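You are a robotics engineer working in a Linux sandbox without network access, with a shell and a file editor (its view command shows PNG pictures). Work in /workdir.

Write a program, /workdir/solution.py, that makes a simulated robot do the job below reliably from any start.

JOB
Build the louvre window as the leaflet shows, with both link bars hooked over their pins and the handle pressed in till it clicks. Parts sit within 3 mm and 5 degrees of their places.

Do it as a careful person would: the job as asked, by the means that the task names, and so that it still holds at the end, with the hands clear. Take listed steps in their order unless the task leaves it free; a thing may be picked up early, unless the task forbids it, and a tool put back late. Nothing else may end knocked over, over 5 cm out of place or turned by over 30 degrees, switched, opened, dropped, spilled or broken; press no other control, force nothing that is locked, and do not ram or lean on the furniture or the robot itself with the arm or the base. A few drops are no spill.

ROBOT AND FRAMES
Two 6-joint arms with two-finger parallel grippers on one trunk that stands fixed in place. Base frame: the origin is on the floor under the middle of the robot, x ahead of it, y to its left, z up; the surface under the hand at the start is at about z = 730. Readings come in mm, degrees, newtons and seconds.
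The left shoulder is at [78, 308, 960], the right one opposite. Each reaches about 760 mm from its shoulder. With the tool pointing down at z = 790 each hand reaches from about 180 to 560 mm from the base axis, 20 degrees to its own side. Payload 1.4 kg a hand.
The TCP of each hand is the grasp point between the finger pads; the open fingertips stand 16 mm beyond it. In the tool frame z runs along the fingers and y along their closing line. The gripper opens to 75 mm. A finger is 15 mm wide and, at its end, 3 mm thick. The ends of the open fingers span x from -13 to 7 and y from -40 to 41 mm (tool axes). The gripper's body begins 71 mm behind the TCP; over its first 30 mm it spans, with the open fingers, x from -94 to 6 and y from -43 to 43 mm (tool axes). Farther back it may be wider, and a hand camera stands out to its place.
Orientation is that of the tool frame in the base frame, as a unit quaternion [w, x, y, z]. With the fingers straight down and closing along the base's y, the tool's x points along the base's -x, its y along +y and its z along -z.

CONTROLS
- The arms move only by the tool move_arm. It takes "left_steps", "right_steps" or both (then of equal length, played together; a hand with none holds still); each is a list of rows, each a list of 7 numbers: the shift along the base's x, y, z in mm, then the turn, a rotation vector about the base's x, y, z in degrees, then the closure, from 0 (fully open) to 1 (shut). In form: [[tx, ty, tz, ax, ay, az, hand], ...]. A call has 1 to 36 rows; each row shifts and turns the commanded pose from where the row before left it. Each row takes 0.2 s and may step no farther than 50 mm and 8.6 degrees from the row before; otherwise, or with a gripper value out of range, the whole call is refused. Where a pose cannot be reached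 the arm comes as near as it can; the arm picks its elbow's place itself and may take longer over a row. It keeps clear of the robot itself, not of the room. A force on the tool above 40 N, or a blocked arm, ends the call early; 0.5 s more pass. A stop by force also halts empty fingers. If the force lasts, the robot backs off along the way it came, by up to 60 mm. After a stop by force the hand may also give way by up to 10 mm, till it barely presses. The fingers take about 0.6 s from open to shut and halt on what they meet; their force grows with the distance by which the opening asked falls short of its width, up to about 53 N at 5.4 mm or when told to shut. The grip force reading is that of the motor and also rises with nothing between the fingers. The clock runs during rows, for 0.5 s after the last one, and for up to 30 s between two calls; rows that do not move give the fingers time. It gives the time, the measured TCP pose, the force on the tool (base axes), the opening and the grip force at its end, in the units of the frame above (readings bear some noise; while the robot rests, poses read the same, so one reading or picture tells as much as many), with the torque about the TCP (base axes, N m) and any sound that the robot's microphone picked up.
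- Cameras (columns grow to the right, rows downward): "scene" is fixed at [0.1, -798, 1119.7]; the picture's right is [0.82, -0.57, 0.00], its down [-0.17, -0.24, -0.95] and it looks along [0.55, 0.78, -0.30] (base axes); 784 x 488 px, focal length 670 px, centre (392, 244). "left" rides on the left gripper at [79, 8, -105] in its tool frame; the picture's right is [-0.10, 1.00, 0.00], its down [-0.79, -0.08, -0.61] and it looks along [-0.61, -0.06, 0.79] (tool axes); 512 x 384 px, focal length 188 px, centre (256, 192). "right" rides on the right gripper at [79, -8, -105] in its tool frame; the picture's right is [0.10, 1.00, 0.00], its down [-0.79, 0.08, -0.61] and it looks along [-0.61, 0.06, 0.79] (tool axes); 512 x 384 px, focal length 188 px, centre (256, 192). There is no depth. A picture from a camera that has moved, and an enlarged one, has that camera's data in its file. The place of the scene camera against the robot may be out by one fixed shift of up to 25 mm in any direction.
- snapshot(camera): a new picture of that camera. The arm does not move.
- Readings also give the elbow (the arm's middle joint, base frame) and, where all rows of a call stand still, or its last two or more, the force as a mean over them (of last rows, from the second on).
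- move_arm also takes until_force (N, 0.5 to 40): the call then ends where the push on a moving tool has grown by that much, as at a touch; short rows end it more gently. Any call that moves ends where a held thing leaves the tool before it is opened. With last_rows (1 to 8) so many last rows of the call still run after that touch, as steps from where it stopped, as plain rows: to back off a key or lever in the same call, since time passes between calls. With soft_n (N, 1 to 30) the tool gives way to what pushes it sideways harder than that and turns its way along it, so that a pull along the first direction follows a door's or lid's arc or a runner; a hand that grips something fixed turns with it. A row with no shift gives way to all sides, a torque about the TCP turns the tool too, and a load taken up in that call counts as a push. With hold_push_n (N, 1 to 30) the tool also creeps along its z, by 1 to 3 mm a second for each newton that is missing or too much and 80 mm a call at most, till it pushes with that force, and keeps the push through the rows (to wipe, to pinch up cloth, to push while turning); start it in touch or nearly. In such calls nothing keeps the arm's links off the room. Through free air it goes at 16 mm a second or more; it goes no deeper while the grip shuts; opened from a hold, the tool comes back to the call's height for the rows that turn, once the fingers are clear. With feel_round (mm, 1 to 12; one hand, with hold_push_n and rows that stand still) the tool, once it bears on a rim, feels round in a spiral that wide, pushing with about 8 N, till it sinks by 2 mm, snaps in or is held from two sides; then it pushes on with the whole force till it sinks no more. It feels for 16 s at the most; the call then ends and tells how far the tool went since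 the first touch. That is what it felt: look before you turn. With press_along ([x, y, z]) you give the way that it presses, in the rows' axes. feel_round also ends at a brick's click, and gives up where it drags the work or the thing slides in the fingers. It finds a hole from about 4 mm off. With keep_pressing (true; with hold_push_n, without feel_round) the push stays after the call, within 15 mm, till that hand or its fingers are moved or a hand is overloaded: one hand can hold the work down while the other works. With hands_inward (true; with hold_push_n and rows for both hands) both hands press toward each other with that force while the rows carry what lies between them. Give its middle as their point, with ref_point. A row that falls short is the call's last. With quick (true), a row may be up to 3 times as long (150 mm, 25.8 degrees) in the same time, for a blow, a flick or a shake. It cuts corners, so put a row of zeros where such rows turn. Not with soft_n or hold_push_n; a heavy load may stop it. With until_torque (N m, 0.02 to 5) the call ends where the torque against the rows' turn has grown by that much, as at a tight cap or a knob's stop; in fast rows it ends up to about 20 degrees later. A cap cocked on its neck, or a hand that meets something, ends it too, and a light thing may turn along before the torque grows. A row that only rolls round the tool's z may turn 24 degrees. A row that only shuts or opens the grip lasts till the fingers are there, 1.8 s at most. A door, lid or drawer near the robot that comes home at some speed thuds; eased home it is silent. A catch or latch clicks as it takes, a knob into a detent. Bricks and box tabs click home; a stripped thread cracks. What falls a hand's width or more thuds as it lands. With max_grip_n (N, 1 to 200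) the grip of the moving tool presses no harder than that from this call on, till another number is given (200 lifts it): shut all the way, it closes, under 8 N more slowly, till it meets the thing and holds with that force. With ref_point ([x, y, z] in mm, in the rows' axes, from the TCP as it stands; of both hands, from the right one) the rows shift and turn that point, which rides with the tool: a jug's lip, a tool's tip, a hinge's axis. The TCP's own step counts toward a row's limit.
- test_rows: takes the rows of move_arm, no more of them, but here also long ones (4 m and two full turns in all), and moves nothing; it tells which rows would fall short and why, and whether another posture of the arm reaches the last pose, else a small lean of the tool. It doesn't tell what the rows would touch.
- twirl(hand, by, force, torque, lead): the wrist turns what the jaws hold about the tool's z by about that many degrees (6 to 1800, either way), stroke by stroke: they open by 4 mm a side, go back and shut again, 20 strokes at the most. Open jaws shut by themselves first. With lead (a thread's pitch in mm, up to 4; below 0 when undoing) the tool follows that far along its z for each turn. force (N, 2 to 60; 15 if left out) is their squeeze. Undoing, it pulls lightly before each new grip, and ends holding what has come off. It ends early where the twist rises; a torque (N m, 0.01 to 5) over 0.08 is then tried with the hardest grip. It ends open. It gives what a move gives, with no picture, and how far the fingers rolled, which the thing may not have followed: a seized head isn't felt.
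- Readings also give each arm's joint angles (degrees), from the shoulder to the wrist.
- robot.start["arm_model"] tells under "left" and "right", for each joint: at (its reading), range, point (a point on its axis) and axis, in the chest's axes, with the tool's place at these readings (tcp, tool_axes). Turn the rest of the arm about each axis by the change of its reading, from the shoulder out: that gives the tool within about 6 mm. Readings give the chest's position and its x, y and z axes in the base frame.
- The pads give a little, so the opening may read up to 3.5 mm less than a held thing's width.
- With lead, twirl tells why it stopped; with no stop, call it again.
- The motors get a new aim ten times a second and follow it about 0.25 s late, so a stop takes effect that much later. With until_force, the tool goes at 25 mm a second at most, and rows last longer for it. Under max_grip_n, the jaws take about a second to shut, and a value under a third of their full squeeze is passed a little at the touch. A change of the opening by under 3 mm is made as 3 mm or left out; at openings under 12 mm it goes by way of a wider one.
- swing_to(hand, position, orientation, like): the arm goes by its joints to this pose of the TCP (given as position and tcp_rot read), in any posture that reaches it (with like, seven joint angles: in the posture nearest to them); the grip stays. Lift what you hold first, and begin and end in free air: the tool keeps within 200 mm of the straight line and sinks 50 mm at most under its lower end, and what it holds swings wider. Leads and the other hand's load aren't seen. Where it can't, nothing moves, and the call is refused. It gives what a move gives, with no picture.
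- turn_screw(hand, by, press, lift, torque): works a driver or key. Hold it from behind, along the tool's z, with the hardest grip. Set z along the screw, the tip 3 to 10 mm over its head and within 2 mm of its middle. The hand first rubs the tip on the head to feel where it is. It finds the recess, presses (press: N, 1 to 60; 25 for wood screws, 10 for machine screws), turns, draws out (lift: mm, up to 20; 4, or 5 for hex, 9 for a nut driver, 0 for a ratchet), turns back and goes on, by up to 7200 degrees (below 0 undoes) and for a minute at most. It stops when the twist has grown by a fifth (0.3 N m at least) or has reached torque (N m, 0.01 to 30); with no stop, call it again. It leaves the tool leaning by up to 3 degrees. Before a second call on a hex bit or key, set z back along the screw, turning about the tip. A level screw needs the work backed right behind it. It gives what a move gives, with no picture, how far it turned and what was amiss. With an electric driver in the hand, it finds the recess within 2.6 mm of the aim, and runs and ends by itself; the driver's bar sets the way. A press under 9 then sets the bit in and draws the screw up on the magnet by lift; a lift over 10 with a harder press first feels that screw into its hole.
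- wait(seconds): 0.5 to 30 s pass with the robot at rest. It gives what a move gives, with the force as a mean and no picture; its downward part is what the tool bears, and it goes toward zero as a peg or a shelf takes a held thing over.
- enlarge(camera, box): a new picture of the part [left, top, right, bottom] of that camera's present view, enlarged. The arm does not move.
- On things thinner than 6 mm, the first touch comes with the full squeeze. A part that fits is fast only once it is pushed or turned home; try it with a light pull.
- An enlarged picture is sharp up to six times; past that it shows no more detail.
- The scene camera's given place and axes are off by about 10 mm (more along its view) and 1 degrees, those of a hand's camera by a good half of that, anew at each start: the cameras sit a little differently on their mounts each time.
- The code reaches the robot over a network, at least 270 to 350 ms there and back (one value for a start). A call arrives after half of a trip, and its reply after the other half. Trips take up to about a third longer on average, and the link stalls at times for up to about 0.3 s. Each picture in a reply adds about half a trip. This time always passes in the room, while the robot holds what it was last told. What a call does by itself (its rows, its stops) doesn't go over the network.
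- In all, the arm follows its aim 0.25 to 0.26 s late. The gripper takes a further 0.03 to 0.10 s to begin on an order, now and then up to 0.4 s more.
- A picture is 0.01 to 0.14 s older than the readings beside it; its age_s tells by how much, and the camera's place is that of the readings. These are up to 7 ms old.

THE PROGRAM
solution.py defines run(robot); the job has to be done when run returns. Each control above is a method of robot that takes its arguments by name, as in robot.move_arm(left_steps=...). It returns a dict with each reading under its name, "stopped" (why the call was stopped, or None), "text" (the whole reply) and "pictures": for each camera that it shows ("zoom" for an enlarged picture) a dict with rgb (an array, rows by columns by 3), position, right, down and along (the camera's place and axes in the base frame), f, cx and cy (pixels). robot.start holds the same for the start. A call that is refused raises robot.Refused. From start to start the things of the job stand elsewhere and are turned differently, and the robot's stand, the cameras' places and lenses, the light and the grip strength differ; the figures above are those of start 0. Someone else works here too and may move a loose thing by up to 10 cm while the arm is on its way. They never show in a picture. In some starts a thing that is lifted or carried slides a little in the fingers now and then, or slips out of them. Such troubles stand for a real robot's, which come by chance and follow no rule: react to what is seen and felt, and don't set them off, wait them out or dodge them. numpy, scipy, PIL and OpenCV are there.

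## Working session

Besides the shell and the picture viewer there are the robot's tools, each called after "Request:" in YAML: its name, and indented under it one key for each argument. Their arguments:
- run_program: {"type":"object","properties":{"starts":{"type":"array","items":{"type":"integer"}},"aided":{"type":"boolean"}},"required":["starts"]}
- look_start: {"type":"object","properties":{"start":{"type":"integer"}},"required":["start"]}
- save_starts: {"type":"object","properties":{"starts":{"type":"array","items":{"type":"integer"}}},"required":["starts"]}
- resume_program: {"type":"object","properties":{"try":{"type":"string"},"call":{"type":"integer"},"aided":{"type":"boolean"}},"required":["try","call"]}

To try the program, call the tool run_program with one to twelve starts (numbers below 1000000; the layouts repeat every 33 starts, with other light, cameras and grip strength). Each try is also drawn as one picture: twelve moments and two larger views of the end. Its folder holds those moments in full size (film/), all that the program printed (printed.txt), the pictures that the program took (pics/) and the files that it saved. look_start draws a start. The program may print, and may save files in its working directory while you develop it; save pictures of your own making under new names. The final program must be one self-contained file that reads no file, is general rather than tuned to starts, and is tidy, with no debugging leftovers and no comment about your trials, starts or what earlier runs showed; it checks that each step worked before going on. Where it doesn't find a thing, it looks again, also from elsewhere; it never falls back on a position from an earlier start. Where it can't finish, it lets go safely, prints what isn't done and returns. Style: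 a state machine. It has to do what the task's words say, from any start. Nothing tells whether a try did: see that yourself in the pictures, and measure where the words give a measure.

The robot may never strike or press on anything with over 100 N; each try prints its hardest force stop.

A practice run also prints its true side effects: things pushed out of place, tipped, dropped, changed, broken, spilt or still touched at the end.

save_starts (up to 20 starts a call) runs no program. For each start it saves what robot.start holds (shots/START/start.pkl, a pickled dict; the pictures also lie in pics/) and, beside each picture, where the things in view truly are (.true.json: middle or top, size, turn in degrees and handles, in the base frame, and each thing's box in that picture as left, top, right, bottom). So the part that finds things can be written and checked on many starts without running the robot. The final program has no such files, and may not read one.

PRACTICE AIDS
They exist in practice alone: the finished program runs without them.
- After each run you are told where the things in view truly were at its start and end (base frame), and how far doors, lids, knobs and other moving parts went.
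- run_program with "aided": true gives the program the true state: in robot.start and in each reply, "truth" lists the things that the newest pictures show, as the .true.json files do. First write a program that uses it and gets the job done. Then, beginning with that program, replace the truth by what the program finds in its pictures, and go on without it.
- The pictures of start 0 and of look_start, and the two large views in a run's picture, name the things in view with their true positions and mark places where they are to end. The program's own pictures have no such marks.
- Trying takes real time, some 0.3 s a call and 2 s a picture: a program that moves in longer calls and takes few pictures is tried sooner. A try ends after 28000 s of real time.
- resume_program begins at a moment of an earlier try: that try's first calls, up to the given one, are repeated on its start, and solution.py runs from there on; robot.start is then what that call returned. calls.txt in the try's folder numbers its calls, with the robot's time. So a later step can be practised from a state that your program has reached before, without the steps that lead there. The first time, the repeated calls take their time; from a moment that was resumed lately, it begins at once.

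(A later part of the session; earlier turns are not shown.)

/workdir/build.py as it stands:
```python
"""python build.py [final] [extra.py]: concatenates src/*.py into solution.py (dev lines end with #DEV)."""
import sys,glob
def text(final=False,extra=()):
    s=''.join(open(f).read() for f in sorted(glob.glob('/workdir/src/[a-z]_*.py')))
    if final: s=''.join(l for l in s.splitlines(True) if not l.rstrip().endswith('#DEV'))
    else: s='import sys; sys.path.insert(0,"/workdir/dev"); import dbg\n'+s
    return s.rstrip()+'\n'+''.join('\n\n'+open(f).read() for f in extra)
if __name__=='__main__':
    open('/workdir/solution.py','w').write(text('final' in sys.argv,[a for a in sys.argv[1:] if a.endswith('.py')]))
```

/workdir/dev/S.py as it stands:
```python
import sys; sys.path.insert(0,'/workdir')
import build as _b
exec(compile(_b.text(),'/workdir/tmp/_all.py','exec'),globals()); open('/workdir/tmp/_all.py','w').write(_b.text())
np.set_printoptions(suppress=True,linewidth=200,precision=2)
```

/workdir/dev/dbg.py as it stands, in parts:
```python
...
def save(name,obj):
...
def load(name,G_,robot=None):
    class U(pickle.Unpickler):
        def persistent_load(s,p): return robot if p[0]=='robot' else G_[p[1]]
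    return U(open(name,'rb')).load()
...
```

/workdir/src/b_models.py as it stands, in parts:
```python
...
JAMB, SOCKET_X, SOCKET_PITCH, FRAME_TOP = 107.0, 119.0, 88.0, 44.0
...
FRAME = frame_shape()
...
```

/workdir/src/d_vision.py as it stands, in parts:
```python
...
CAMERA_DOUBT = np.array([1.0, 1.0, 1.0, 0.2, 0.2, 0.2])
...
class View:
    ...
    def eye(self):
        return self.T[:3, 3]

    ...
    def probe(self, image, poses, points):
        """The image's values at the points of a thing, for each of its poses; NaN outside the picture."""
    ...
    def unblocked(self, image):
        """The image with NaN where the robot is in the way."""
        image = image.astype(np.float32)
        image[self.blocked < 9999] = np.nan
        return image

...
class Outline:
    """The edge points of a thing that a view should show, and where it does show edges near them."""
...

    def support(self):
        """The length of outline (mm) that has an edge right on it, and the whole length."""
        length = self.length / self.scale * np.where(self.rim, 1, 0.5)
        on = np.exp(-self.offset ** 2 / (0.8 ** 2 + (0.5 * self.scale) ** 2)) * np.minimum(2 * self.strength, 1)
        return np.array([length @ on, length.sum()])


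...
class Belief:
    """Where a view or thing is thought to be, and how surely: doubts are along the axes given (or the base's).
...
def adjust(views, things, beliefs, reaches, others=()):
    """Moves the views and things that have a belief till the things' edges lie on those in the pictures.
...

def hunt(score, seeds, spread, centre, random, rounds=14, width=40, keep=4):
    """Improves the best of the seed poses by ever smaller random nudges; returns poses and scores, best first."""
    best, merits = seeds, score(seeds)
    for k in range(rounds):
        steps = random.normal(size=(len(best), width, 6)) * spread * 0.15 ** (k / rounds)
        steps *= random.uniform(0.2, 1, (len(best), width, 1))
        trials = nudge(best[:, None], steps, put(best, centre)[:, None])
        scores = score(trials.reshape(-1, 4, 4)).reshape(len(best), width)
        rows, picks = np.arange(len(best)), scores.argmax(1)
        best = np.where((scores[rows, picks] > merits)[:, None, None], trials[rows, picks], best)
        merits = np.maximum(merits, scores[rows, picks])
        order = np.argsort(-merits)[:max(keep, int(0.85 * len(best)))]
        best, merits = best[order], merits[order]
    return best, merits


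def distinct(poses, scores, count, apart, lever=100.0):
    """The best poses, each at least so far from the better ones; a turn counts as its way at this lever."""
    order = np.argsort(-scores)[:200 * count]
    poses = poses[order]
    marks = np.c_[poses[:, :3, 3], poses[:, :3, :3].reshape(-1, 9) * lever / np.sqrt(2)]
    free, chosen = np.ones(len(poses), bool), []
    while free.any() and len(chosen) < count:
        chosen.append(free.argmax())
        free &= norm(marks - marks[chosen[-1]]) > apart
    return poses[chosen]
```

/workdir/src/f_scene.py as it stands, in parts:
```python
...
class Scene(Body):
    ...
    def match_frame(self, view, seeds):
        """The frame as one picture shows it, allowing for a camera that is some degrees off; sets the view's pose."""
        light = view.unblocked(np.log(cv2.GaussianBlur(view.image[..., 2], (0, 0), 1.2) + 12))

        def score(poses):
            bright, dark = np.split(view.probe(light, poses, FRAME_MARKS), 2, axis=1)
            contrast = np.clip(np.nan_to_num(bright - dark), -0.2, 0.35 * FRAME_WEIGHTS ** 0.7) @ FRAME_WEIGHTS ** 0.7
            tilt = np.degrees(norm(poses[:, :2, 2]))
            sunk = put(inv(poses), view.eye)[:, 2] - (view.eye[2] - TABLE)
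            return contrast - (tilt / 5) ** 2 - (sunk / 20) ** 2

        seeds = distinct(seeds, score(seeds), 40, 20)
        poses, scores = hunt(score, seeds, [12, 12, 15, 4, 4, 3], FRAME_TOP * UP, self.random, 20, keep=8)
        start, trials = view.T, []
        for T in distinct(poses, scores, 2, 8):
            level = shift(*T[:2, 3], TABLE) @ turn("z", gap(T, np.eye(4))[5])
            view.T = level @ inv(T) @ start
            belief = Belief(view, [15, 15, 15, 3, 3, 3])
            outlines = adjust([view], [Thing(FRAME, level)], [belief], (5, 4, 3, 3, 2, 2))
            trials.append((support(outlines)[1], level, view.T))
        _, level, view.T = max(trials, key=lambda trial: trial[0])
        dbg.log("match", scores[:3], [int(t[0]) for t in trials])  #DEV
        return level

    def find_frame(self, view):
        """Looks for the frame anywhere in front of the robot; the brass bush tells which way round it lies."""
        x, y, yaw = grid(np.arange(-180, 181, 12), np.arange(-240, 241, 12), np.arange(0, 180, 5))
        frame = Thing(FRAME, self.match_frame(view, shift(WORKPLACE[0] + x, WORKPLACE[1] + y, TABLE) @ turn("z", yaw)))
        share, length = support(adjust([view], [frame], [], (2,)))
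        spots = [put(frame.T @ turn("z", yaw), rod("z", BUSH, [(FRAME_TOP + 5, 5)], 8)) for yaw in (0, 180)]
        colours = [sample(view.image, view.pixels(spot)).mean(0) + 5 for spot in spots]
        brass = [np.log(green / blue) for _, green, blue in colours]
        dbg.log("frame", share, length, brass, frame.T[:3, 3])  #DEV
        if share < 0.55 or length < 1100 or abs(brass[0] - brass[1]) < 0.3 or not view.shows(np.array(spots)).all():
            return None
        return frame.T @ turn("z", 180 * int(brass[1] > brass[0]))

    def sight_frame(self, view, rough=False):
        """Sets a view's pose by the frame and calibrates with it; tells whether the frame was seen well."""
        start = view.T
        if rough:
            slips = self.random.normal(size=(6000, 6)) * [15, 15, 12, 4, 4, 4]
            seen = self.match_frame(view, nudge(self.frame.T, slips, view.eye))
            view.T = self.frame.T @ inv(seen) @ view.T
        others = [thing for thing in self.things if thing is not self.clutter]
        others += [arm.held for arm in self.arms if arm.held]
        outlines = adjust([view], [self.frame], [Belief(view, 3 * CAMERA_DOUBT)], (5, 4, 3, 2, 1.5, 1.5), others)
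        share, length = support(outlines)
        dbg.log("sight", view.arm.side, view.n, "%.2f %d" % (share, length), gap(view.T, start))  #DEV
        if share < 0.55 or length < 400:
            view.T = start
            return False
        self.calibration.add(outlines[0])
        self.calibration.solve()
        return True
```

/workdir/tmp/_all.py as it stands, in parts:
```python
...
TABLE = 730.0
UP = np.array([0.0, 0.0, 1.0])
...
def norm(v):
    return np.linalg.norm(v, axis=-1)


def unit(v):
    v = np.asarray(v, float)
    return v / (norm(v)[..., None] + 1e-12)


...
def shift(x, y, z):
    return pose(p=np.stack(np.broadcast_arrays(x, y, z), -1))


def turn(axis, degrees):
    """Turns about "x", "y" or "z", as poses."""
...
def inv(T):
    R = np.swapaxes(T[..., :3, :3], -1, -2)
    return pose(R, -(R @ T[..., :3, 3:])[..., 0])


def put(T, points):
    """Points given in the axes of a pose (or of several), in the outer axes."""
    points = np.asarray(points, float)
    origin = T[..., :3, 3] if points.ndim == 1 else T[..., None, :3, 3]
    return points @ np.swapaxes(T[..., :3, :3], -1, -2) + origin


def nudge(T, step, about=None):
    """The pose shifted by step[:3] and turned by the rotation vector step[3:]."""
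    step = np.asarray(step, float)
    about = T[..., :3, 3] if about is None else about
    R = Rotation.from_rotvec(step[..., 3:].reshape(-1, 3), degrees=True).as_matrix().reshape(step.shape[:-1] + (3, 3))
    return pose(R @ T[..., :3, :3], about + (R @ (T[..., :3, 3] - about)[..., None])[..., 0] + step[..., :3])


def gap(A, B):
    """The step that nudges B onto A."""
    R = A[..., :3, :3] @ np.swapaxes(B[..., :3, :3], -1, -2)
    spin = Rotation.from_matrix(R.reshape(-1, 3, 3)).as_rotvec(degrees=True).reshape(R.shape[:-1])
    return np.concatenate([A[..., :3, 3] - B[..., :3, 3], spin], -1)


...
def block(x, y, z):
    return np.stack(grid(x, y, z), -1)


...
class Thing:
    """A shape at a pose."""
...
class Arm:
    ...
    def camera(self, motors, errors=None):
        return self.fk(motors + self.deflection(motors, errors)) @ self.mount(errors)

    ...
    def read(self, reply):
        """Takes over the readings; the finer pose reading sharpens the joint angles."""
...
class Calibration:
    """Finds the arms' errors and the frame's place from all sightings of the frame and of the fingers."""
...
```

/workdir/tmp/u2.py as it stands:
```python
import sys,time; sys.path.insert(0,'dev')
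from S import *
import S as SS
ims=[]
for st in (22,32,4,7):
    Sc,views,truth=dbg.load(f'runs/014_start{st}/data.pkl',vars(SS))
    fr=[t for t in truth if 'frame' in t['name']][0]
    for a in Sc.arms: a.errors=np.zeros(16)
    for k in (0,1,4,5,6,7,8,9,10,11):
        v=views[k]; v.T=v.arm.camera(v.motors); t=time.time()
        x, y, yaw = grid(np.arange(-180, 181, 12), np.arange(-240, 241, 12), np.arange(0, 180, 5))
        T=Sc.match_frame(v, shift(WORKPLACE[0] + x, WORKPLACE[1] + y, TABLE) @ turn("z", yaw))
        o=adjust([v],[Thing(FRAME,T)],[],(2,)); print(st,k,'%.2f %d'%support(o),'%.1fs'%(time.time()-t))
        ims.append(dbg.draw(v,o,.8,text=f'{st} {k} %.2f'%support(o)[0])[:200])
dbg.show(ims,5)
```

View /workdir/tmp/s1.png

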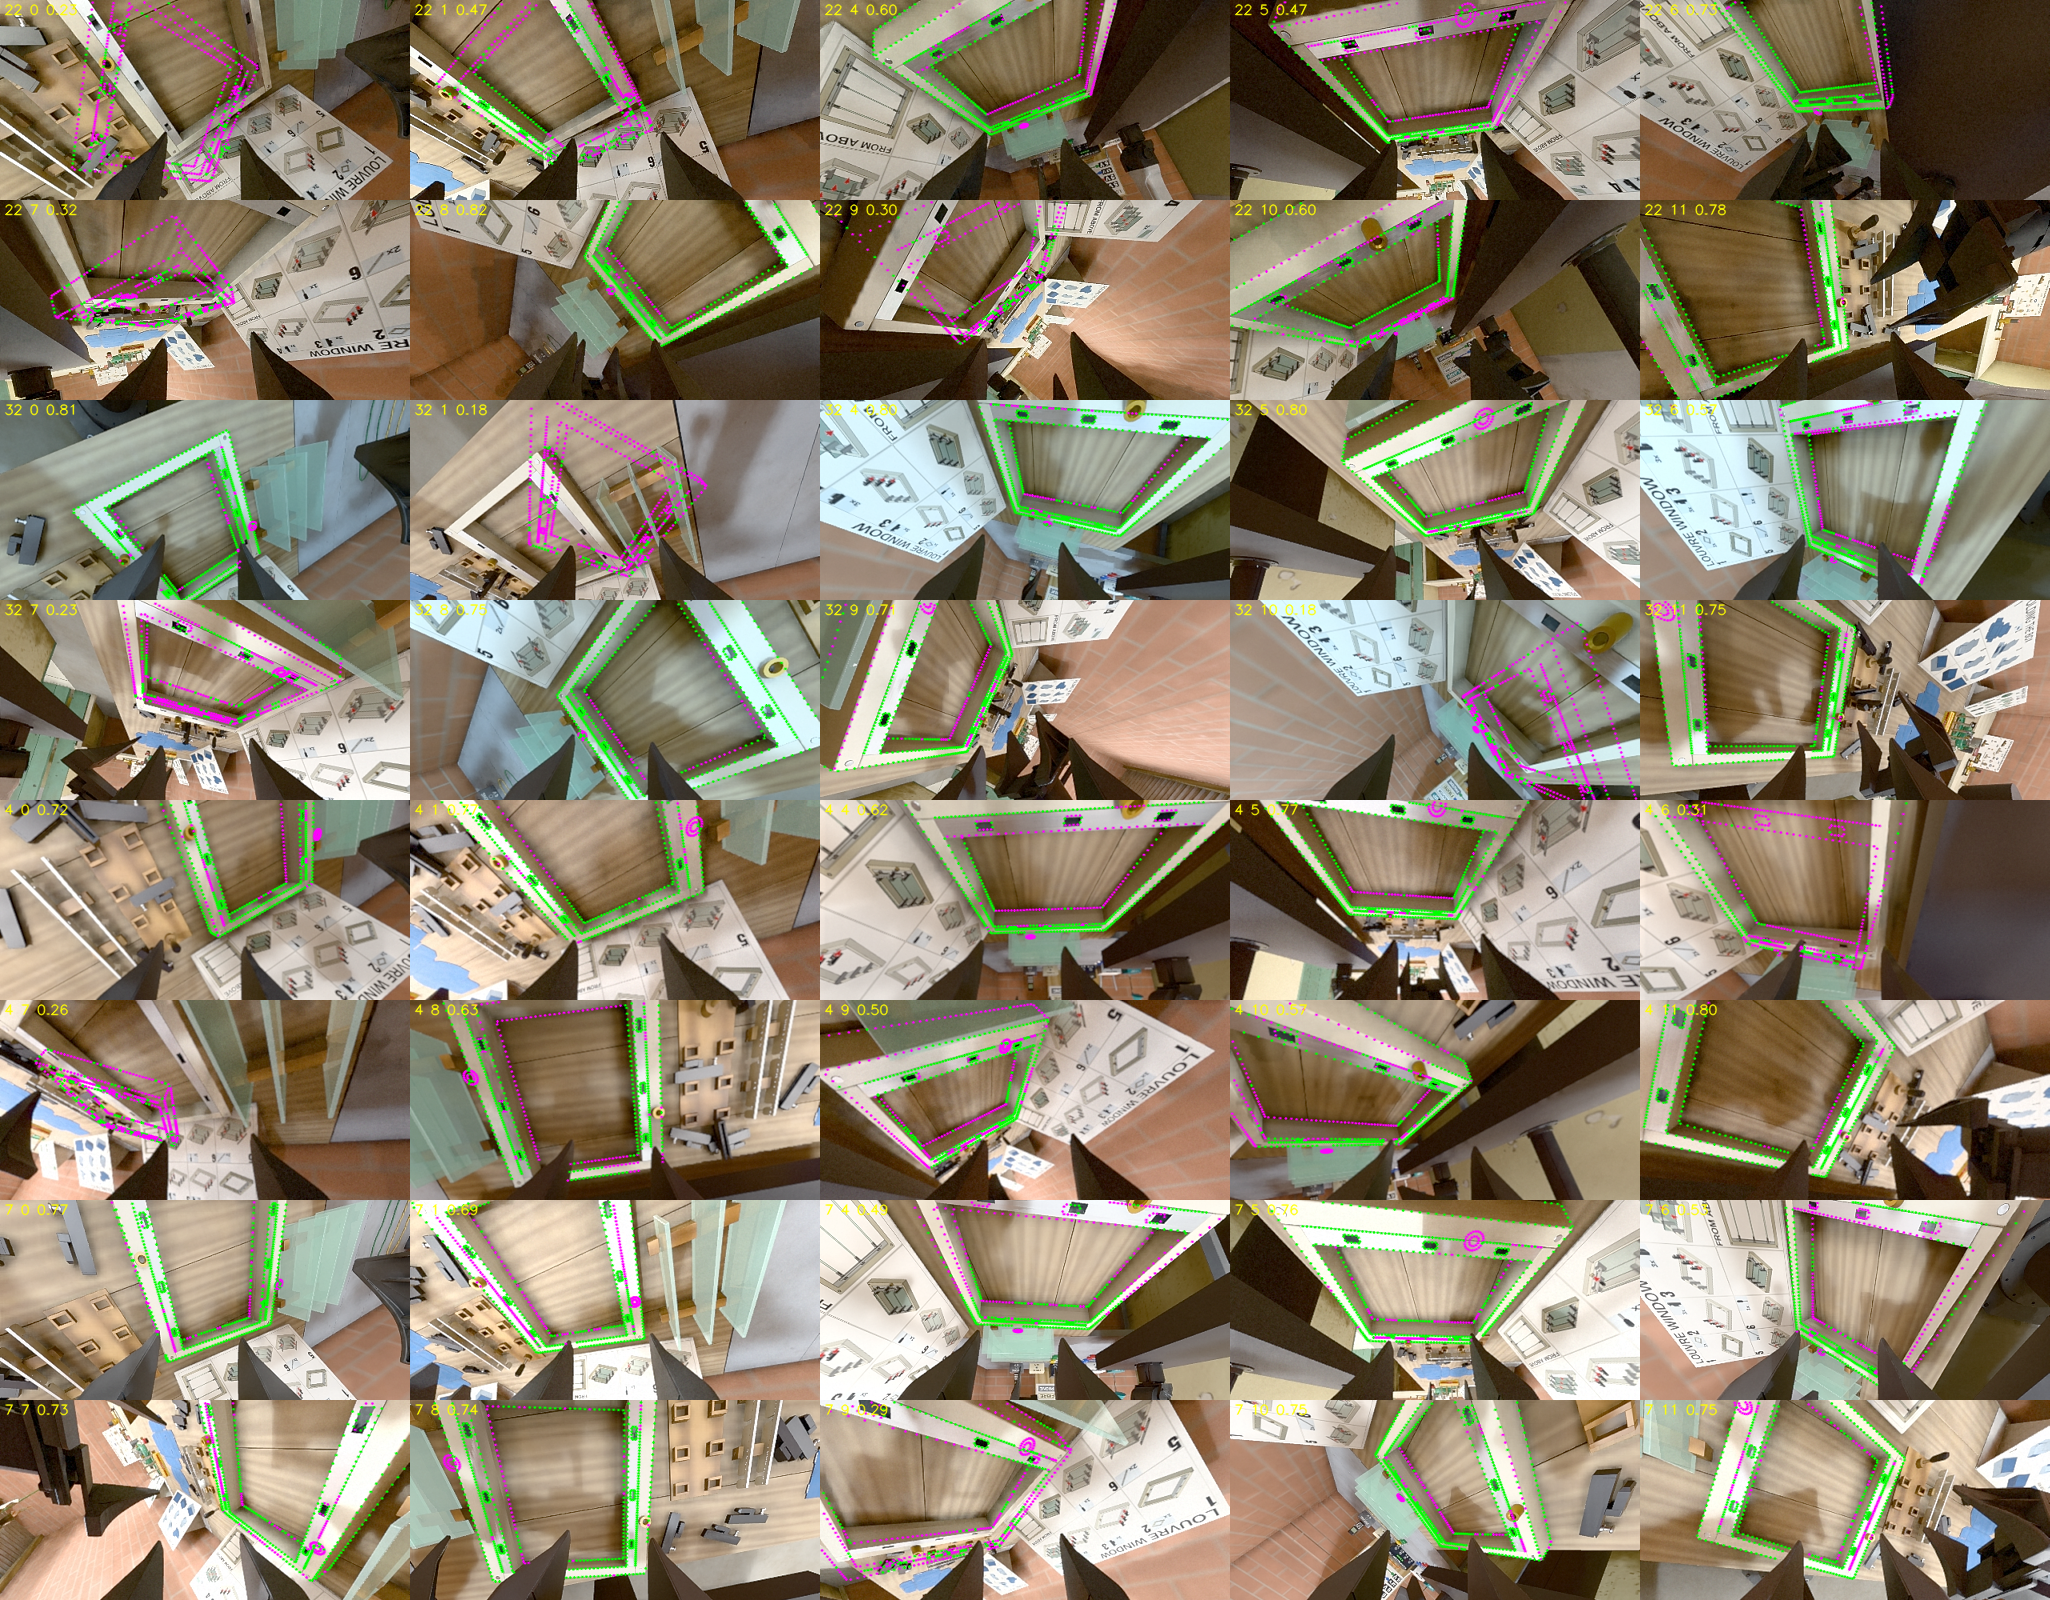

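```bash
cd /workdir && python - <<'EOF'
s=open('src/d_vision.py').read()
i=s.index('def hunt'); j=s.index('def distinct')
s=s[:i]+'''def hunt(score, views, shape, seeds, reach, doubt, random, rounds=20, width=40, keep=8):
    """Improves the seed poses by ever smaller random nudges; returns the poses and their scores, best first.

    A nudge moves the shape by about reach mm as the views see it, and by no more than the doubt.
    """
    corners = block(*np.c_[shape.boxes[:, 0].min(0), shape.boxes[:, 1].max(0)])
    moved = put(nudge(seeds[:, None], np.eye(7, 6, -1), put(seeds, shape.centre)[:, None]), corners)
    H = np.diag(1 / np.square(doubt))
    for view in views:
        rays = moved - view.eye
        J = ((unit(rays[:, 1:]) - unit(rays[:, :1])) * norm(rays[:, :1])[..., None]).reshape(len(seeds), 6, -1)
        H = H + J @ np.swapaxes(J, 1, 2) / (8 * len(views) * reach ** 2)
    best, merits, spreads = seeds, score(seeds), np.swapaxes(np.linalg.cholesky(np.linalg.inv(H)), 1, 2)
    for k in range(rounds):
        steps = random.normal(size=(len(best), width, 6)) @ spreads * 0.2 ** (k / rounds)
        steps *= random.uniform(0.15, 1, (len(best), width, 1))
        trials = nudge(best[:, None], steps, put(best, shape.centre)[:, None])
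        scores = score(trials.reshape(-1, 4, 4)).reshape(len(best), width)
        rows, picks = np.arange(len(best)), scores.argmax(1)
        best = np.where((scores[rows, picks] > merits)[:, None, None], trials[rows, picks], best)
        merits = np.maximum(merits, scores[rows, picks])
        order = np.argsort(-merits)[:max(keep, int(0.87 * len(best)))]
        best, merits, spreads = best[order], merits[order], spreads[order]
    return best, merits


'''+s[j:]
open('src/d_vision.py','w').write(s)
s=open('src/f_scene.py').read()
s=s.replace('''        seeds = distinct(seeds, score(seeds), 40, 20)
        poses, scores = hunt(score, seeds, [12, 12, 15, 4, 4, 3], FRAME_TOP * UP, self.random, 20, keep=8)
''','''        poses, scores = seeds, score(seeds)
        for count, reach in ((150, 14), (30, 7)):
            poses = distinct(poses, scores, count, reach)
            poses, scores = hunt(score, [view], FRAME, poses, reach, [40, 40, 30, 8, 8, 8], self.random, keep=20)
''').replace("distinct(poses, scores, 2, 8)","distinct(poses, scores, 5, 4)").replace("(5, 4, 3, 3, 2, 2))\n            trials","(4, 4, 3, 3, 2, 2))\n            trials")
open('src/f_scene.py','w').write(s)
EOF
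python tmp/u2.py | paste - - | cut -c1-120
```

```text
[   2] match [35.85 32.08 28.31] [1659, 1261, 609, 658, 613]	22 0 0.80 1659 1.4s
[   3] match [36.76 31.13 26.63] [1663, 1278, 580, 508, 813]	22 1 0.71 1663 1.2s
[   4] match [29.89 29.81 24.14] [1390, 571, 529, 564, 531]	22 4 0.59 1390 1.4s
[   6] match [39.15 26.98 26.84] [1336, 669, 677, 798, 944]	22 5 0.53 1336 1.6s
[   7] match [22.98 22.92 22.92] [1521, 620, 726, 704, 642]	22 6 0.74 1521 1.6s
[   9] match [26.82 26.2  25.91] [772, 719, 688, 788, 659]	22 7 0.32 788 1.3s
[  10] match [31.48 31.44 29.1 ] [1755, 814, 851, 562, 569]	22 8 0.78 1755 1.3s
[  12] match [31.67 23.65 23.6 ] [1098, 623, 883, 728, 588]	22 9 0.54 1098 1.5s
[  13] match [30.66 24.03 23.99] [1330, 519, 600, 759, 636]	22 10 0.56 1330 1.3s
[  14] match [35.87 35.75 31.97] [1291, 1124, 1180, 699, 600]	22 11 0.63 1291 1.4s
[  16] match [35.15 24.21 23.91] [1952, 1016, 1010, 955, 991]	32 0 0.81 1952 1.5s
[  17] match [37.88 25.46 24.71] [2055, 522, 561, 580, 483]	32 1 0.81 2055 1.3s
[  18] match [37.65 27.18 24.96] [1993, 830, 401, 989, 420]	32 4 0.80 1993 1.3s
[  20] match [40.51 28.16 26.48] [2073, 629, 576, 507, 1138]	32 5 0.80 2073 1.3s
[  21] match [34.35 23.01 22.48] [1792, 503, 645, 517, 488]	32 6 0.72 1792 1.5s
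[  23] match [26.02 25.04 23.79] [654, 505, 517, 593, 487]	32 7 0.26 654 1.4s
[  24] match [36.25 35.66 26.46] [1918, 1599, 748, 389, 445]	32 8 0.75 1918 1.3s
[  25] match [32.01 24.78 23.42] [1519, 526, 565, 556, 1051]	32 9 0.69 1519 1.3s
[  27] match [23.88 22.37 22.28] [385, 458, 392, 394, 408]	32 10 0.16 458 1.2s
[  28] match [39.26 28.03 25.  ] [1887, 946, 586, 834, 446]	32 11 0.72 1887 1.1s
[  29] match [29.53 26.64 26.46] [1494, 480, 473, 983, 391]	4 0 0.72 1494 1.3s
[  30] match [30.79 26.17 25.13] [1643, 700, 764, 604, 590]	4 1 0.77 1643 1.2s
[  31] match [33.72 33.68 22.83] [1731, 1076, 898, 794, 396]	4 4 0.71 1731 1.2s
[  33] match [33.47 24.12 23.46] [1839, 607, 632, 667, 741]	4 5 0.76 1839 1.2s
[  34] match [23.58 22.56 22.36] [713, 742, 694, 719, 541]	4 6 0.29 742 1.4s
[  35] match [30.72 24.17 24.09] [1450, 659, 740, 685, 799]	4 7 0.59 1450 1.3s
[  37] match [38.93 25.03 24.26] [1824, 458, 428, 416, 419]	4 8 0.72 1824 1.6s
[  38] match [37.09 24.44 23.54] [1201, 508, 572, 461, 495]	4 9 0.44 1201 1.2s
[  40] match [30.94 22.27 22.27] [1349, 350, 494, 504, 501]	4 10 0.54 1349 1.4s
[  41] match [33.82 26.57 26.36] [1397, 507, 1007, 500, 528]	4 11 0.65 1397 1.3s
[  42] match [35.02 31.8  31.31] [1773, 1312, 1274, 576, 854]	7 0 0.74 1773 1.2s
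[  44] match [38.6  38.24 32.06] [1680, 1677, 1053, 516, 529]	7 1 0.69 1680 1.3s
[  45] match [32.76 32.26 24.61] [1437, 917, 771, 507, 1000]	7 4 0.61 1437 1.2s
[  46] match [38.08 27.98 26.1 ] [1936, 940, 516, 946, 530]	7 5 0.76 1936 1.4s
[  47] match [36.72 35.51 24.47] [1142, 1523, 1018, 906, 827]	7 6 0.70 1523 1.3s
[  49] match [30.17 22.65 21.77] [1390, 859, 482, 788, 646]	7 7 0.67 1390 1.1s
[  50] match [39.52 27.71 27.24] [1866, 1083, 1063, 1095, 447]	7 8 0.74 1866 1.3s
[  51] match [28.36 25.24 23.6 ] [708, 710, 498, 518, 503]	7 9 0.32 710 1.2s
[  52] match [30.47 29.75 25.49] [1792, 1795, 980, 471, 503]	7 10 0.74 1795 1.2s
[  53] match [34.89 25.6  22.92] [2004, 1018, 544, 935, 745]	7 11 0.75 2004 1.1s
```

```bash
cd /workdir && python - <<'EOF'
s=open('src/d_vision.py').read()
s=s.replace('''    def support(self):
''','''    def rater(self, width):
        """A function that rates poses near the thing's by the contrast across these edges, width pixels a side."""
        view, shape = self.view, self.thing.shape
        image = view.unblocked(np.sqrt(cv2.GaussianBlur(view.image, (0, 0), 0.6 * width) + 4))
        across = np.c_[self.normals, 0 * self.scale] @ view.T[:3, :3].T @ self.thing.T[:3, :3]
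        across *= width / self.scale[:, None]
        points = np.vstack([shape.points[self.index] + across, shape.points[self.index] - across])
        weights = np.minimum(self.length / 3, self.length / self.scale) * np.where(self.rim, 1, 0.6)

        def rate(poses):
            one, two = np.split(view.probe(image, poses, points), 2, axis=1)
            contrast = np.nan_to_num(np.einsum("pnc,pnc->pn", one - two, one - two))
            return contrast / (contrast + 2.0) @ weights

        return rate

    def support(self):
''')
open('src/d_vision.py','w').write(s)
s=open('src/f_scene.py').read()
i=s.index('        start, trials = view.T, []'); j=s.index('    def find_frame')
s=s[:i]+'''        trials = []
        for T in distinct(poses, scores, 2, 15):
            rate = Outline(view, Thing(FRAME, T)).rater(1.3)
            poses, scores = hunt(lambda poses: 10 * score(poses) + rate(poses), [view], FRAME, np.array([T] * 12),
                                 6, [20, 20, 20, 4, 4, 4], self.random, width=20, keep=4)
            trials.append((scores[0], poses[0]))
        T = max(trials, key=lambda trial: trial[0])[1]
        level = shift(*T[:2, 3], TABLE) @ turn("z", gap(T, np.eye(4))[5])
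        view.T = level @ inv(T) @ view.T
        adjust([view], [Thing(FRAME, level)], [Belief(view, [15, 15, 15, 3, 3, 3])], (2, 2, 2, 1.5))
        dbg.log("match", [int(t[0]) for t in trials])  #DEV
        return level

'''+s[j:]
open('src/f_scene.py','w').write(s)
EOF
python tmp/u2.py | paste - - | cut -c1-120
```

```text
[   1] match [734, 583]	22 0 0.80 1649 1.5s
[   3] match [772, 638]	22 1 0.72 1689 1.5s
[   5] match [682, 389]	22 4 0.73 1706 1.5s
[   6] match [889, 455]	22 5 0.78 1971 1.3s
[   7] match [445, 308]	22 6 0.74 1510 1.4s
[   9] match [444, 428]	22 7 0.29 702 1.4s
[  10] match [686, 498]	22 8 0.82 1848 1.5s
[  12] match [675, 401]	22 9 0.77 1570 1.5s
[  13] match [703, 376]	22 10 0.57 1341 1.5s
[  15] match [763, 631]	22 11 0.78 1626 1.3s
[  16] match [761, 518]	32 0 0.81 1954 1.5s
[  18] match [568, 417]	32 1 0.52 1290 1.5s
[  19] match [807, 496]	32 4 0.81 1997 1.8s
[  21] match [886, 393]	32 5 0.80 2078 1.5s
[  23] match [779, 382]	32 6 0.72 1788 1.7s
[  24] match [798, 388]	32 7 0.72 1828 1.5s
[  26] match [837, 529]	32 8 0.75 1906 1.4s
[  27] match [707, 403]	32 9 0.71 1550 1.7s
[  29] match [367, 345]	32 10 0.17 376 1.8s
[  31] match [876, 586]	32 11 0.74 1939 1.4s
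[  32] match [580, 430]	4 0 0.71 1477 1.5s
[  34] match [686, 433]	4 1 0.77 1650 1.6s
[  36] match [796, 484]	4 4 0.73 1776 1.8s
[  37] match [727, 412]	4 5 0.76 1839 1.6s
[  39] match [405, 391]	4 6 0.30 696 1.8s
[  41] match [422, 424]	4 7 0.22 588 1.7s
[  43] match [840, 435]	4 8 0.74 1853 1.9s
[  44] match [765, 387]	4 9 0.63 1729 1.7s
[  46] match [714, 405]	4 10 0.60 1483 1.8s
[  48] match [763, 396]	4 11 0.80 1718 1.8s
[  50] match [720, 591]	7 0 0.77 1826 2.0s
[  52] match [802, 552]	7 1 0.68 1673 2.0s
[  55] match [807, 491]	7 4 0.82 1927 2.4s
[  57] match [867, 529]	7 5 0.76 1936 2.4s
[  60] match [791, 500]	7 6 0.81 1768 2.7s
[  62] match [666, 475]	7 7 0.73 1514 2.6s
[  65] match [817, 512]	7 8 0.74 1875 2.9s
[  67] match [557, 390]	7 9 0.31 683 2.2s
[  70] match [662, 454]	7 10 0.68 1636 2.8s
[  73] match [751, 473]	7 11 0.74 1980 3.1s
```

View /workdir/tmp/s1.png

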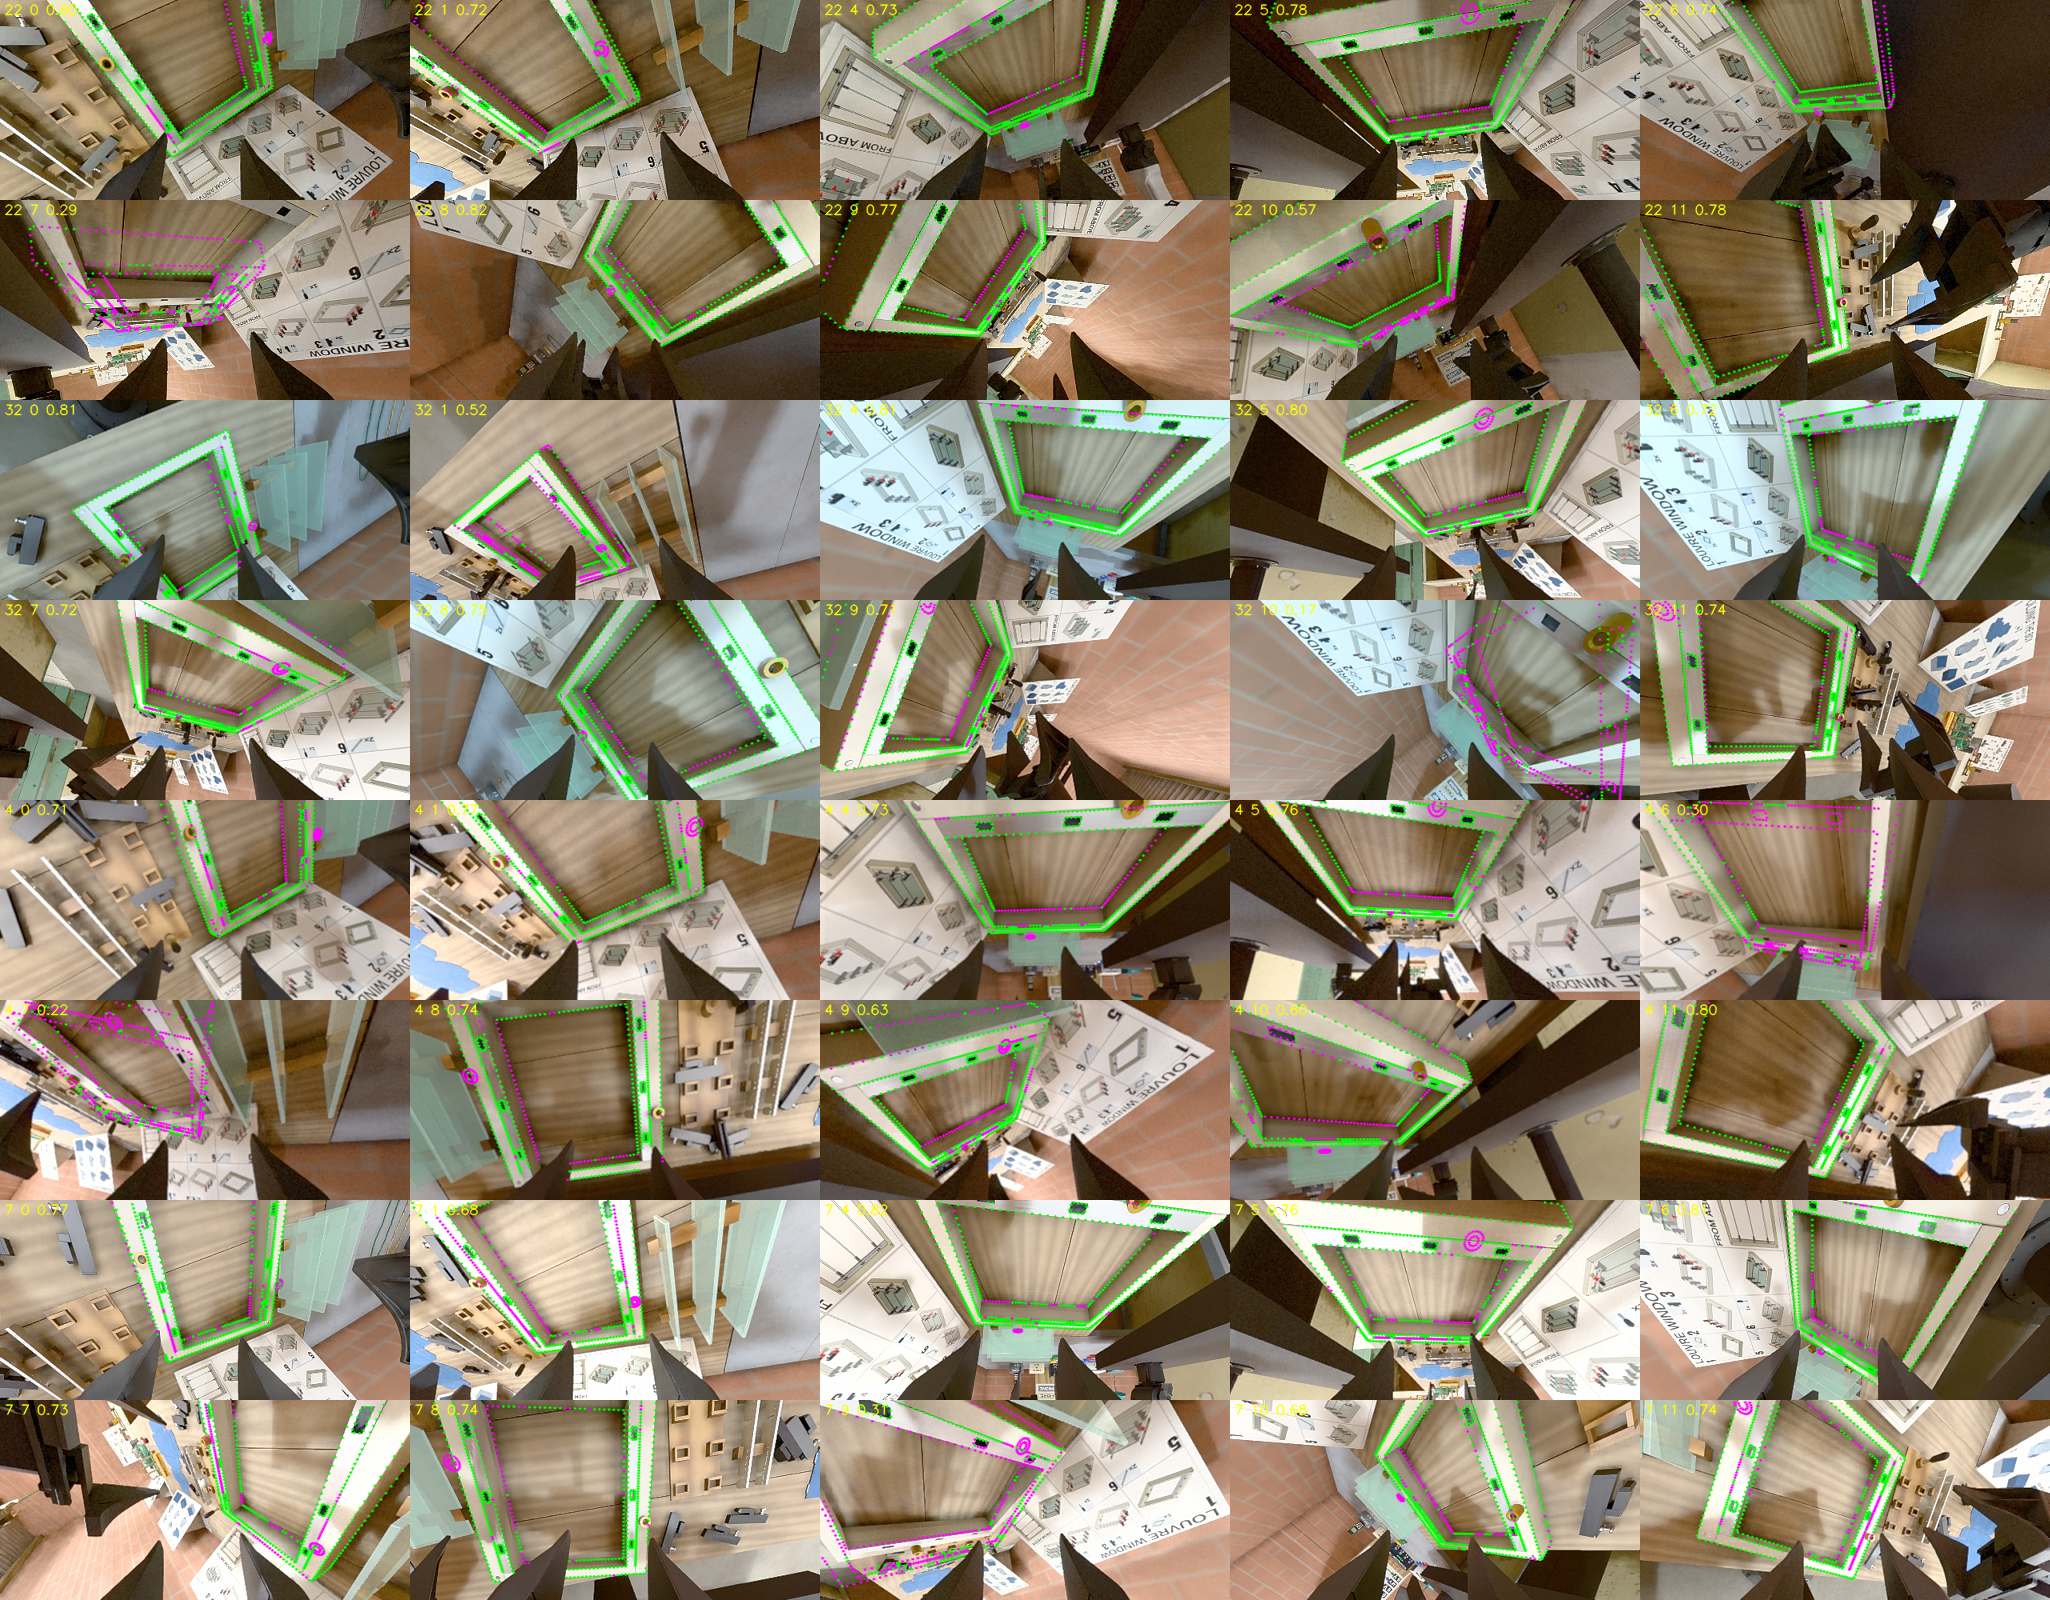

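```bash
cd /workdir && python - <<'EOF'
s=open('src/f_scene.py').read()
s=s.replace("distinct(poses, scores, 2, 15)","distinct(poses, scores, 3, 15)")
s=s.replace("if share < 0.55 or length < 1100","if share < 0.66 or length < 1100")
s=s.replace('''        outlines = adjust([view], [self.frame], [Belief(view, 3 * CAMERA_DOUBT)], (5, 4, 3, 2, 1.5, 1.5), others)''','''        outlines = adjust([view], [self.frame], [Belief(view, 3 * CAMERA_DOUBT)], (3, 2, 2, 1.5, 1.5), others)''')
s=s.replace("if share < 0.55 or length < 400","if share < 0.64 or length < 400")
open('src/f_scene.py','w').write(s)
EOF
cat > tmp/u3.py <<'EOF'
import sys,time; sys.path.insert(0,'dev')
from S import *
import S as SS
dbg.G=vars(SS)
for st in (22,32,4,7):
    Sc,views,truth=dbg.load(f'runs/014_start{st}/data.pkl',vars(SS))
    fr=[t for t in truth if 'frame' in t['name']][0]
    for a in Sc.arms: a.errors=np.zeros(16)
    Sc.calibration=Calibration(Sc.arms); Sc.things.remove(Sc.frame)
    for k in (0,1):
        v=views[k]; v.T=v.arm.camera(v.motors); T=Sc.find_frame(v)
        if T is not None: break
    Sc.frame=Sc.calibration.frame=Thing(FRAME,T); Sc.things.append(Sc.frame)
    for k in (0,1,4,5,6,7,8,9,10,11):
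        v=views[k]; v.T=v.arm.camera(v.motors); Sc.sight_frame(v,True)
    for k in range(14,30,2):
        v=views[k]; v.T=v.arm.camera(v.motors); Sc.sight_frame(v); views[k+1].T=v.T
    print(st,fr['centre'],fr['yaw'],gap(Sc.frame.T,np.eye(4)),'\n',Sc.calibration.chi,'\n',Sc.left.errors,'\n',Sc.right.errors,'\n',np.sqrt(np.diag(Sc.calibration.cov)))
    dbg.save(f'tmp/d{st}.pkl',(Sc,views,truth))
EOF
python tmp/u3.py | grep -v match | cut -c1-220
```

```text
[   3] frame 0.7999202301261698 1649.9075277025204 [np.float32(0.29092064), np.float32(1.5528926)] [334.96  10.76 730.  ]
[   4] sight right 0 0.82 1720 [-5.36 -5.4   9.51  0.99 -0.71 -0.14]
[   4] sight left 1 0.66 1540 [-12.91 -11.91   0.78   2.26  -4.35   0.63]
[   5] sight right 4 0.75 1755 [ 3.78 -3.85 -2.71  0.05 -0.18 -0.31]
[   6] sight left 5 0.80 1985 [ 0.34 -0.62 -5.56 -0.85  0.4  -0.45]
[   7] sight right 6 0.79 1528 [  4.08 -13.92  13.44  -0.08   2.13   1.67]
[   8] sight left 7 0.70 1370 [ 2.99 -0.02  6.84  0.31  0.11 -0.88]
[   9] sight right 8 0.83 1832 [-5.29  2.52 -3.76  0.21 -0.16  0.47]
[  10] sight left 9 0.77 1581 [-5.1  -0.67  3.11  0.52 -0.44 -0.04]
[  11] sight right 10 0.67 1599 [ 1.53  1.6  -0.14 -0.   -0.7   0.14]
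[  11] sight left 11 0.78 1648 [ 0.23  2.23 -4.65  0.43  0.04  0.28]
[  11] sight right 14 0.41 795 [ 0.67 -5.09 -0.89  0.32  0.09  0.08]
[  11] sight left 16 0.94 894 [ 0.73 -2.33  1.44  0.26  0.03  0.04]
[  11] sight right 18 0.75 1519 [-0.43  2.23  4.35 -0.37 -0.12 -0.18]
[  11] sight left 20 0.65 1515 [-1.78 -2.66  0.27  0.05 -0.37  0.19]
[  11] sight right 22 0.87 1549 [ 0.43  0.08 -0.62 -0.24  0.33 -0.25]
[  12] sight left 24 0.55 1302 [ 0.94  1.61  2.68  0.12 -0.19 -0.03]
[  12] sight right 26 0.68 1765 [ 2.12 -0.81  1.56  0.09 -0.19  0.28]
[  12] sight left 28 0.72 1366 [-3.28 -2.69 -1.57  0.11 -0.55  0.47]
22 [339.0, 13.0, 761.0] -87.0 [350.46  17.62 730.     0.     0.   -86.58] 
 [ 80.5    5.18  17.69   7.31  12.32   4.8    0.64  28.95   1.95   6.22 162.35  21.88   4.48  29.52   3.45   5.33] 
 [ 0.73 -0.21  0.4  -3.38  2.24 -1.14  0.04  0.03  0.09  0.09 -0.91  2.12  6.88 -0.29 -0.24 -0.08] 
 [-0.37  0.38 -1.08 -1.41 -0.82  1.95  0.03  0.25  0.49 -0.61  0.97  2.77 -6.72  0.04 -0.26 -0.14] 
 [0.18 0.22 0.29 0.22 0.1  0.49 0.03 0.14 0.22 0.35 1.1  0.72 0.72 0.1  0.3  0.38 0.15 0.31 0.46 0.26 0.11 0.49 0.03 0.11 0.21 0.29 1.2  0.76 0.77 0.09 0.3  0.38 0.76 1.15 0.15]
[  13] frame 0.8136822378757658 1954.491827768847 [np.float32(0.028485546), np.float32(1.4816574)] [491.3  -55.96 730.  ]
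[  14] sight right 0 0.83 2002 [16.92  1.27 11.09 -0.37  2.83  0.48]
[  15] sight left 1 0.83 2088 [-1.03  2.04 -9.24  3.23  0.43 -1.92]
[  15] sight right 4 0.81 2037 [-0.84 -7.12 -8.37  0.62 -0.78  0.22]
[  16] sight left 5 0.82 2099 [-7.5  -7.31  4.48  0.33  0.41 -0.17]
[  17] sight right 6 0.75 1847 [-1.11  3.09 -0.53 -0.72  0.11  0.17]
[  17] sight left 7 0.73 1853 [ 2.59 -3.31  0.45  0.22  0.02  0.04]
[  18] sight right 8 0.76 1963 [ 0.98  2.94  0.71 -0.16  0.13  0.25]
[  19] sight left 9 0.72 1569 [ 3.8  -1.25 -2.14 -0.01  0.11 -0.13]
[  20] sight right 10 0.75 1533 [-0.1  -0.76 -0.   -0.04 -0.01  0.22]
[  20] sight left 11 0.77 1974 [ 0.42 -0.33 -0.66  0.11  0.22 -0.12]
[  20] sight right 14 0.38 288 [ 1.84  2.83  0.15 -0.43  0.1   0.44]
[  20] sight left 16 0.87 1742 [-1.42 -2.37  1.09  0.07 -0.14 -0.14]
[  20] sight right 18 0.46 604 [-2.61 -1.47 -0.43  0.23 -0.58  0.21]
[  20] sight left 20 0.82 1633 [ 1.87  1.54  1.93 -0.04  0.41  0.02]
[  20] sight right 22 0.49 1002 [-4.16  2.   -1.06  0.11 -0.47 -0.34]
[  20] sight left 24 0.66 1389 [-0.55 -0.16  0.97  0.1  -0.1  -0.02]
[  21] sight right 26 0.84 1304 [-0.73  2.01  2.06  0.   -0.15  0.21]
[  21] sight left 28 0.76 1838 [ 1.42  0.69 -0.97 -0.07  0.17  0.13]
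32 [479.0, -64.0, 761.0] -88.0 [470.16 -64.5  730.     0.     0.   -88.33] 
 [2.11 0.81 1.12 1.61 0.6  7.27 7.26 1.45 2.49 8.08 1.02 8.99 3.72 1.41 8.5 ] 
 [ 1.18 -0.08  0.2   1.63  2.54 -0.65 -0.01 -0.01  0.23 -0.71 -0.43 -5.67 11.4   0.01  0.17  0.18] 
 [-0.98  0.25  0.47  2.51 -1.36 -0.53 -0.07 -0.03 -0.19  0.11  3.53 -0.43 -6.64 -0.47 -0.42 -0.49] 
 [0.16 0.2  0.3  0.16 0.09 0.48 0.03 0.07 0.18 0.23 1.08 0.48 0.55 0.08 0.29 0.38 0.15 0.25 0.36 0.25 0.12 0.49 0.04 0.14 0.28 0.31 1.19 0.58 0.82 0.1  0.3  0.38 0.82 1.42 0.15]
[  22] frame 0.7146711490780453 1477.960775011531 [np.float32(0.18609926), np.float32(1.2436935)] [363.59 147.81 730.  ]
[  23] sight right 0 0.74 1543 [28.9   0.38  5.32  0.26  4.03  0.66]
[  24] sight left 1 0.80 1694 [-12.13  -4.57  -5.07   1.95  -0.91  -1.14]
[  25] sight right 4 0.74 1825 [ 8.89 -6.46 -5.   -0.98 -0.1   0.11]
[  26] sight left 5 0.78 1856 [-7.06 -1.54  3.92  0.49 -0.36 -0.18]
[  26] sight right 6 0.30 708 [ 12.23 -73.56  -8.4    3.91   0.28   6.34]
[  27] sight left 7 0.59 1475 [-12.1    2.06   8.85   0.54  -0.54   0.59]
[  27] sight right 8 0.76 1913 [-1.73 -3.93 -7.21  0.46  0.29  0.23]
[  28] sight left 9 0.64 1744 [ 2.05 -0.15  0.33 -0.35  0.36 -0.  ]
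[  29] sight right 10 0.63 1542 [ 1.69  4.43  3.18 -0.35 -0.44  0.29]
[  29] sight left 11 0.81 1753 [-1.23  0.9  -0.19  0.42 -0.25  0.58]
[  29] sight right 14 0.69 1353 [ 2.62  3.85  3.97 -0.33 -0.19 -0.08]
[  29] sight left 16 0.74 1109 [-0.54 -4.2   0.75  0.18 -0.    0.03]
[  29] sight right 18 0.67 403 [-0.24  1.96  0.87 -0.39 -0.12 -0.35]
[  29] sight left 20 0.64 1337 [-0.12 -0.51 -2.19 -0.19 -0.44 -0.08]
[  29] sight right 22 0.87 1175 [ 0.9   2.35  1.84 -0.94  0.02  0.03]
[  29] sight left 24 0.56 1202 [-0.57  0.5  -0.19 -0.25 -0.07 -0.08]
[  29] sight right 26 0.32 737 [-1.07 -3.5  -0.12  0.25 -0.14 -0.14]
[  29] sight left 28 0.65 1703 [-0.25 -0.04 -1.21 -0.21 -0.24  0.26]
4 [350.0, 145.0, 761.0] -92.0 [347.5  142.29 730.    -0.    -0.   -93.03] 
 [ 3.08  3.55  5.71  6.63 10.2   2.62 32.87  7.38  8.66  6.91  6.54 17.21] 
 [ 1.93 -0.21  0.8  -1.09  2.45 -0.89  0.01 -0.01  0.4   0.8  -2.35  1.51  4.96  0.2  -0.55 -0.27] 
 [-2.02  0.31  0.19  2.6  -1.53  0.71  0.2   0.13  0.29  0.04  1.27 -1.25 -0.26  0.4  -0.06 -0.06] 
 [0.2  0.2  0.37 0.26 0.09 0.49 0.03 0.13 0.24 0.33 1.19 0.76 0.87 0.11 0.3  0.38 0.14 0.3  0.55 0.35 0.11 0.49 0.05 0.13 0.21 0.33 1.21 0.99 1.06 0.11 0.3  0.38 0.8  1.17 0.17]
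[  31] frame 0.7661225306453429 1826.25763444383 [np.float32(0.10677502), np.float32(0.48374313)] [392.18  45.57 730.  ]
[  32] sight right 0 0.78 1873 [-14.44   1.42  -3.11  -0.1   -2.8   -0.06]
[  33] sight left 1 0.71 1716 [15.64 -3.58 -1.01 -0.56 -1.48  2.52]
[  34] sight right 4 0.84 1960 [-4.74 -2.57  1.55 -0.7  -0.53 -0.57]
[  34] sight left 5 0.78 1957 [ 3.06  0.61 -0.2   0.45  1.52 -0.58]
[  35] sight right 6 0.83 1788 [ 1.2   7.53 -1.8  -1.91  0.64  0.16]
[  36] sight left 7 0.74 1539 [-1.92  2.28 -1.61 -0.32 -0.02 -0.26]
[  36] sight right 8 0.76 1935 [-3.41  0.95 -3.    0.38  0.09  0.01]
[  37] sight left 9 0.81 1839 [ 0.31  2.04 -2.63 -0.02  0.18 -0.33]
[  38] sight right 10 0.75 1845 [ 1.8   1.74  4.14 -0.1  -0.1   0.42]
[  38] sight left 11 0.77 2046 [-0.51 -3.17 -0.67  0.61  0.02 -0.24]
[  38] sight right 14 0.39 427 [-0.04  0.08 -2.34  0.43 -0.28  0.06]
[  38] sight left 16 0.56 748 [ 2.57 -1.83  1.72  0.02  0.2   0.17]
[  39] sight right 18 0.18 31 [-0.2  -1.33  0.99  0.12  0.23 -0.32]
[  39] sight left 20 0.74 1971 [-0.24  0.65 -0.3  -0.11 -0.17  0.05]
[  39] sight right 22 0.78 1141 [ 2.57  2.57  1.65 -0.34  0.25 -0.04]
[  39] sight left 24 0.33 921 [ 1.64 -4.16 -1.89  0.12  0.14 -0.16]
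[  39] sight right 26 0.31 806 [ 1.21  0.14 -1.38  0.15 -0.2   0.21]
[  39] sight left 28 0.73 1169 [-0.49 -0.16 -1.33 -0.14 -0.01  0.25]
7 [393.0, 46.0, 761.0] -98.0 [400.35  43.21 730.    -0.    -0.   -98.47] 
 [ 3.31  3.18  1.82  4.18 12.58  1.21  3.71  4.63 14.53 18.47 14.07  4.89 12.72] 
 [ 0.01 -0.39  0.48 -1.93  0.8   5.15 -0.02  0.11  0.01  0.27  2.29 -0.05 -1.43 -0.16 -0.   -0.36] 
 [-0.37  0.17 -0.21 -0.73  0.31 -4.26  0.03 -0.11  0.26 -0.1   3.09  2.82  1.69  0.12  0.27 -0.14] 
 [0.21 0.25 0.35 0.18 0.1  0.49 0.03 0.12 0.19 0.26 1.14 0.58 0.66 0.08 0.3  0.38 0.17 0.27 0.48 0.3  0.09 0.49 0.04 0.14 0.3  0.28 1.11 0.78 0.92 0.08 0.3  0.38 0.82 1.57 0.18]
```

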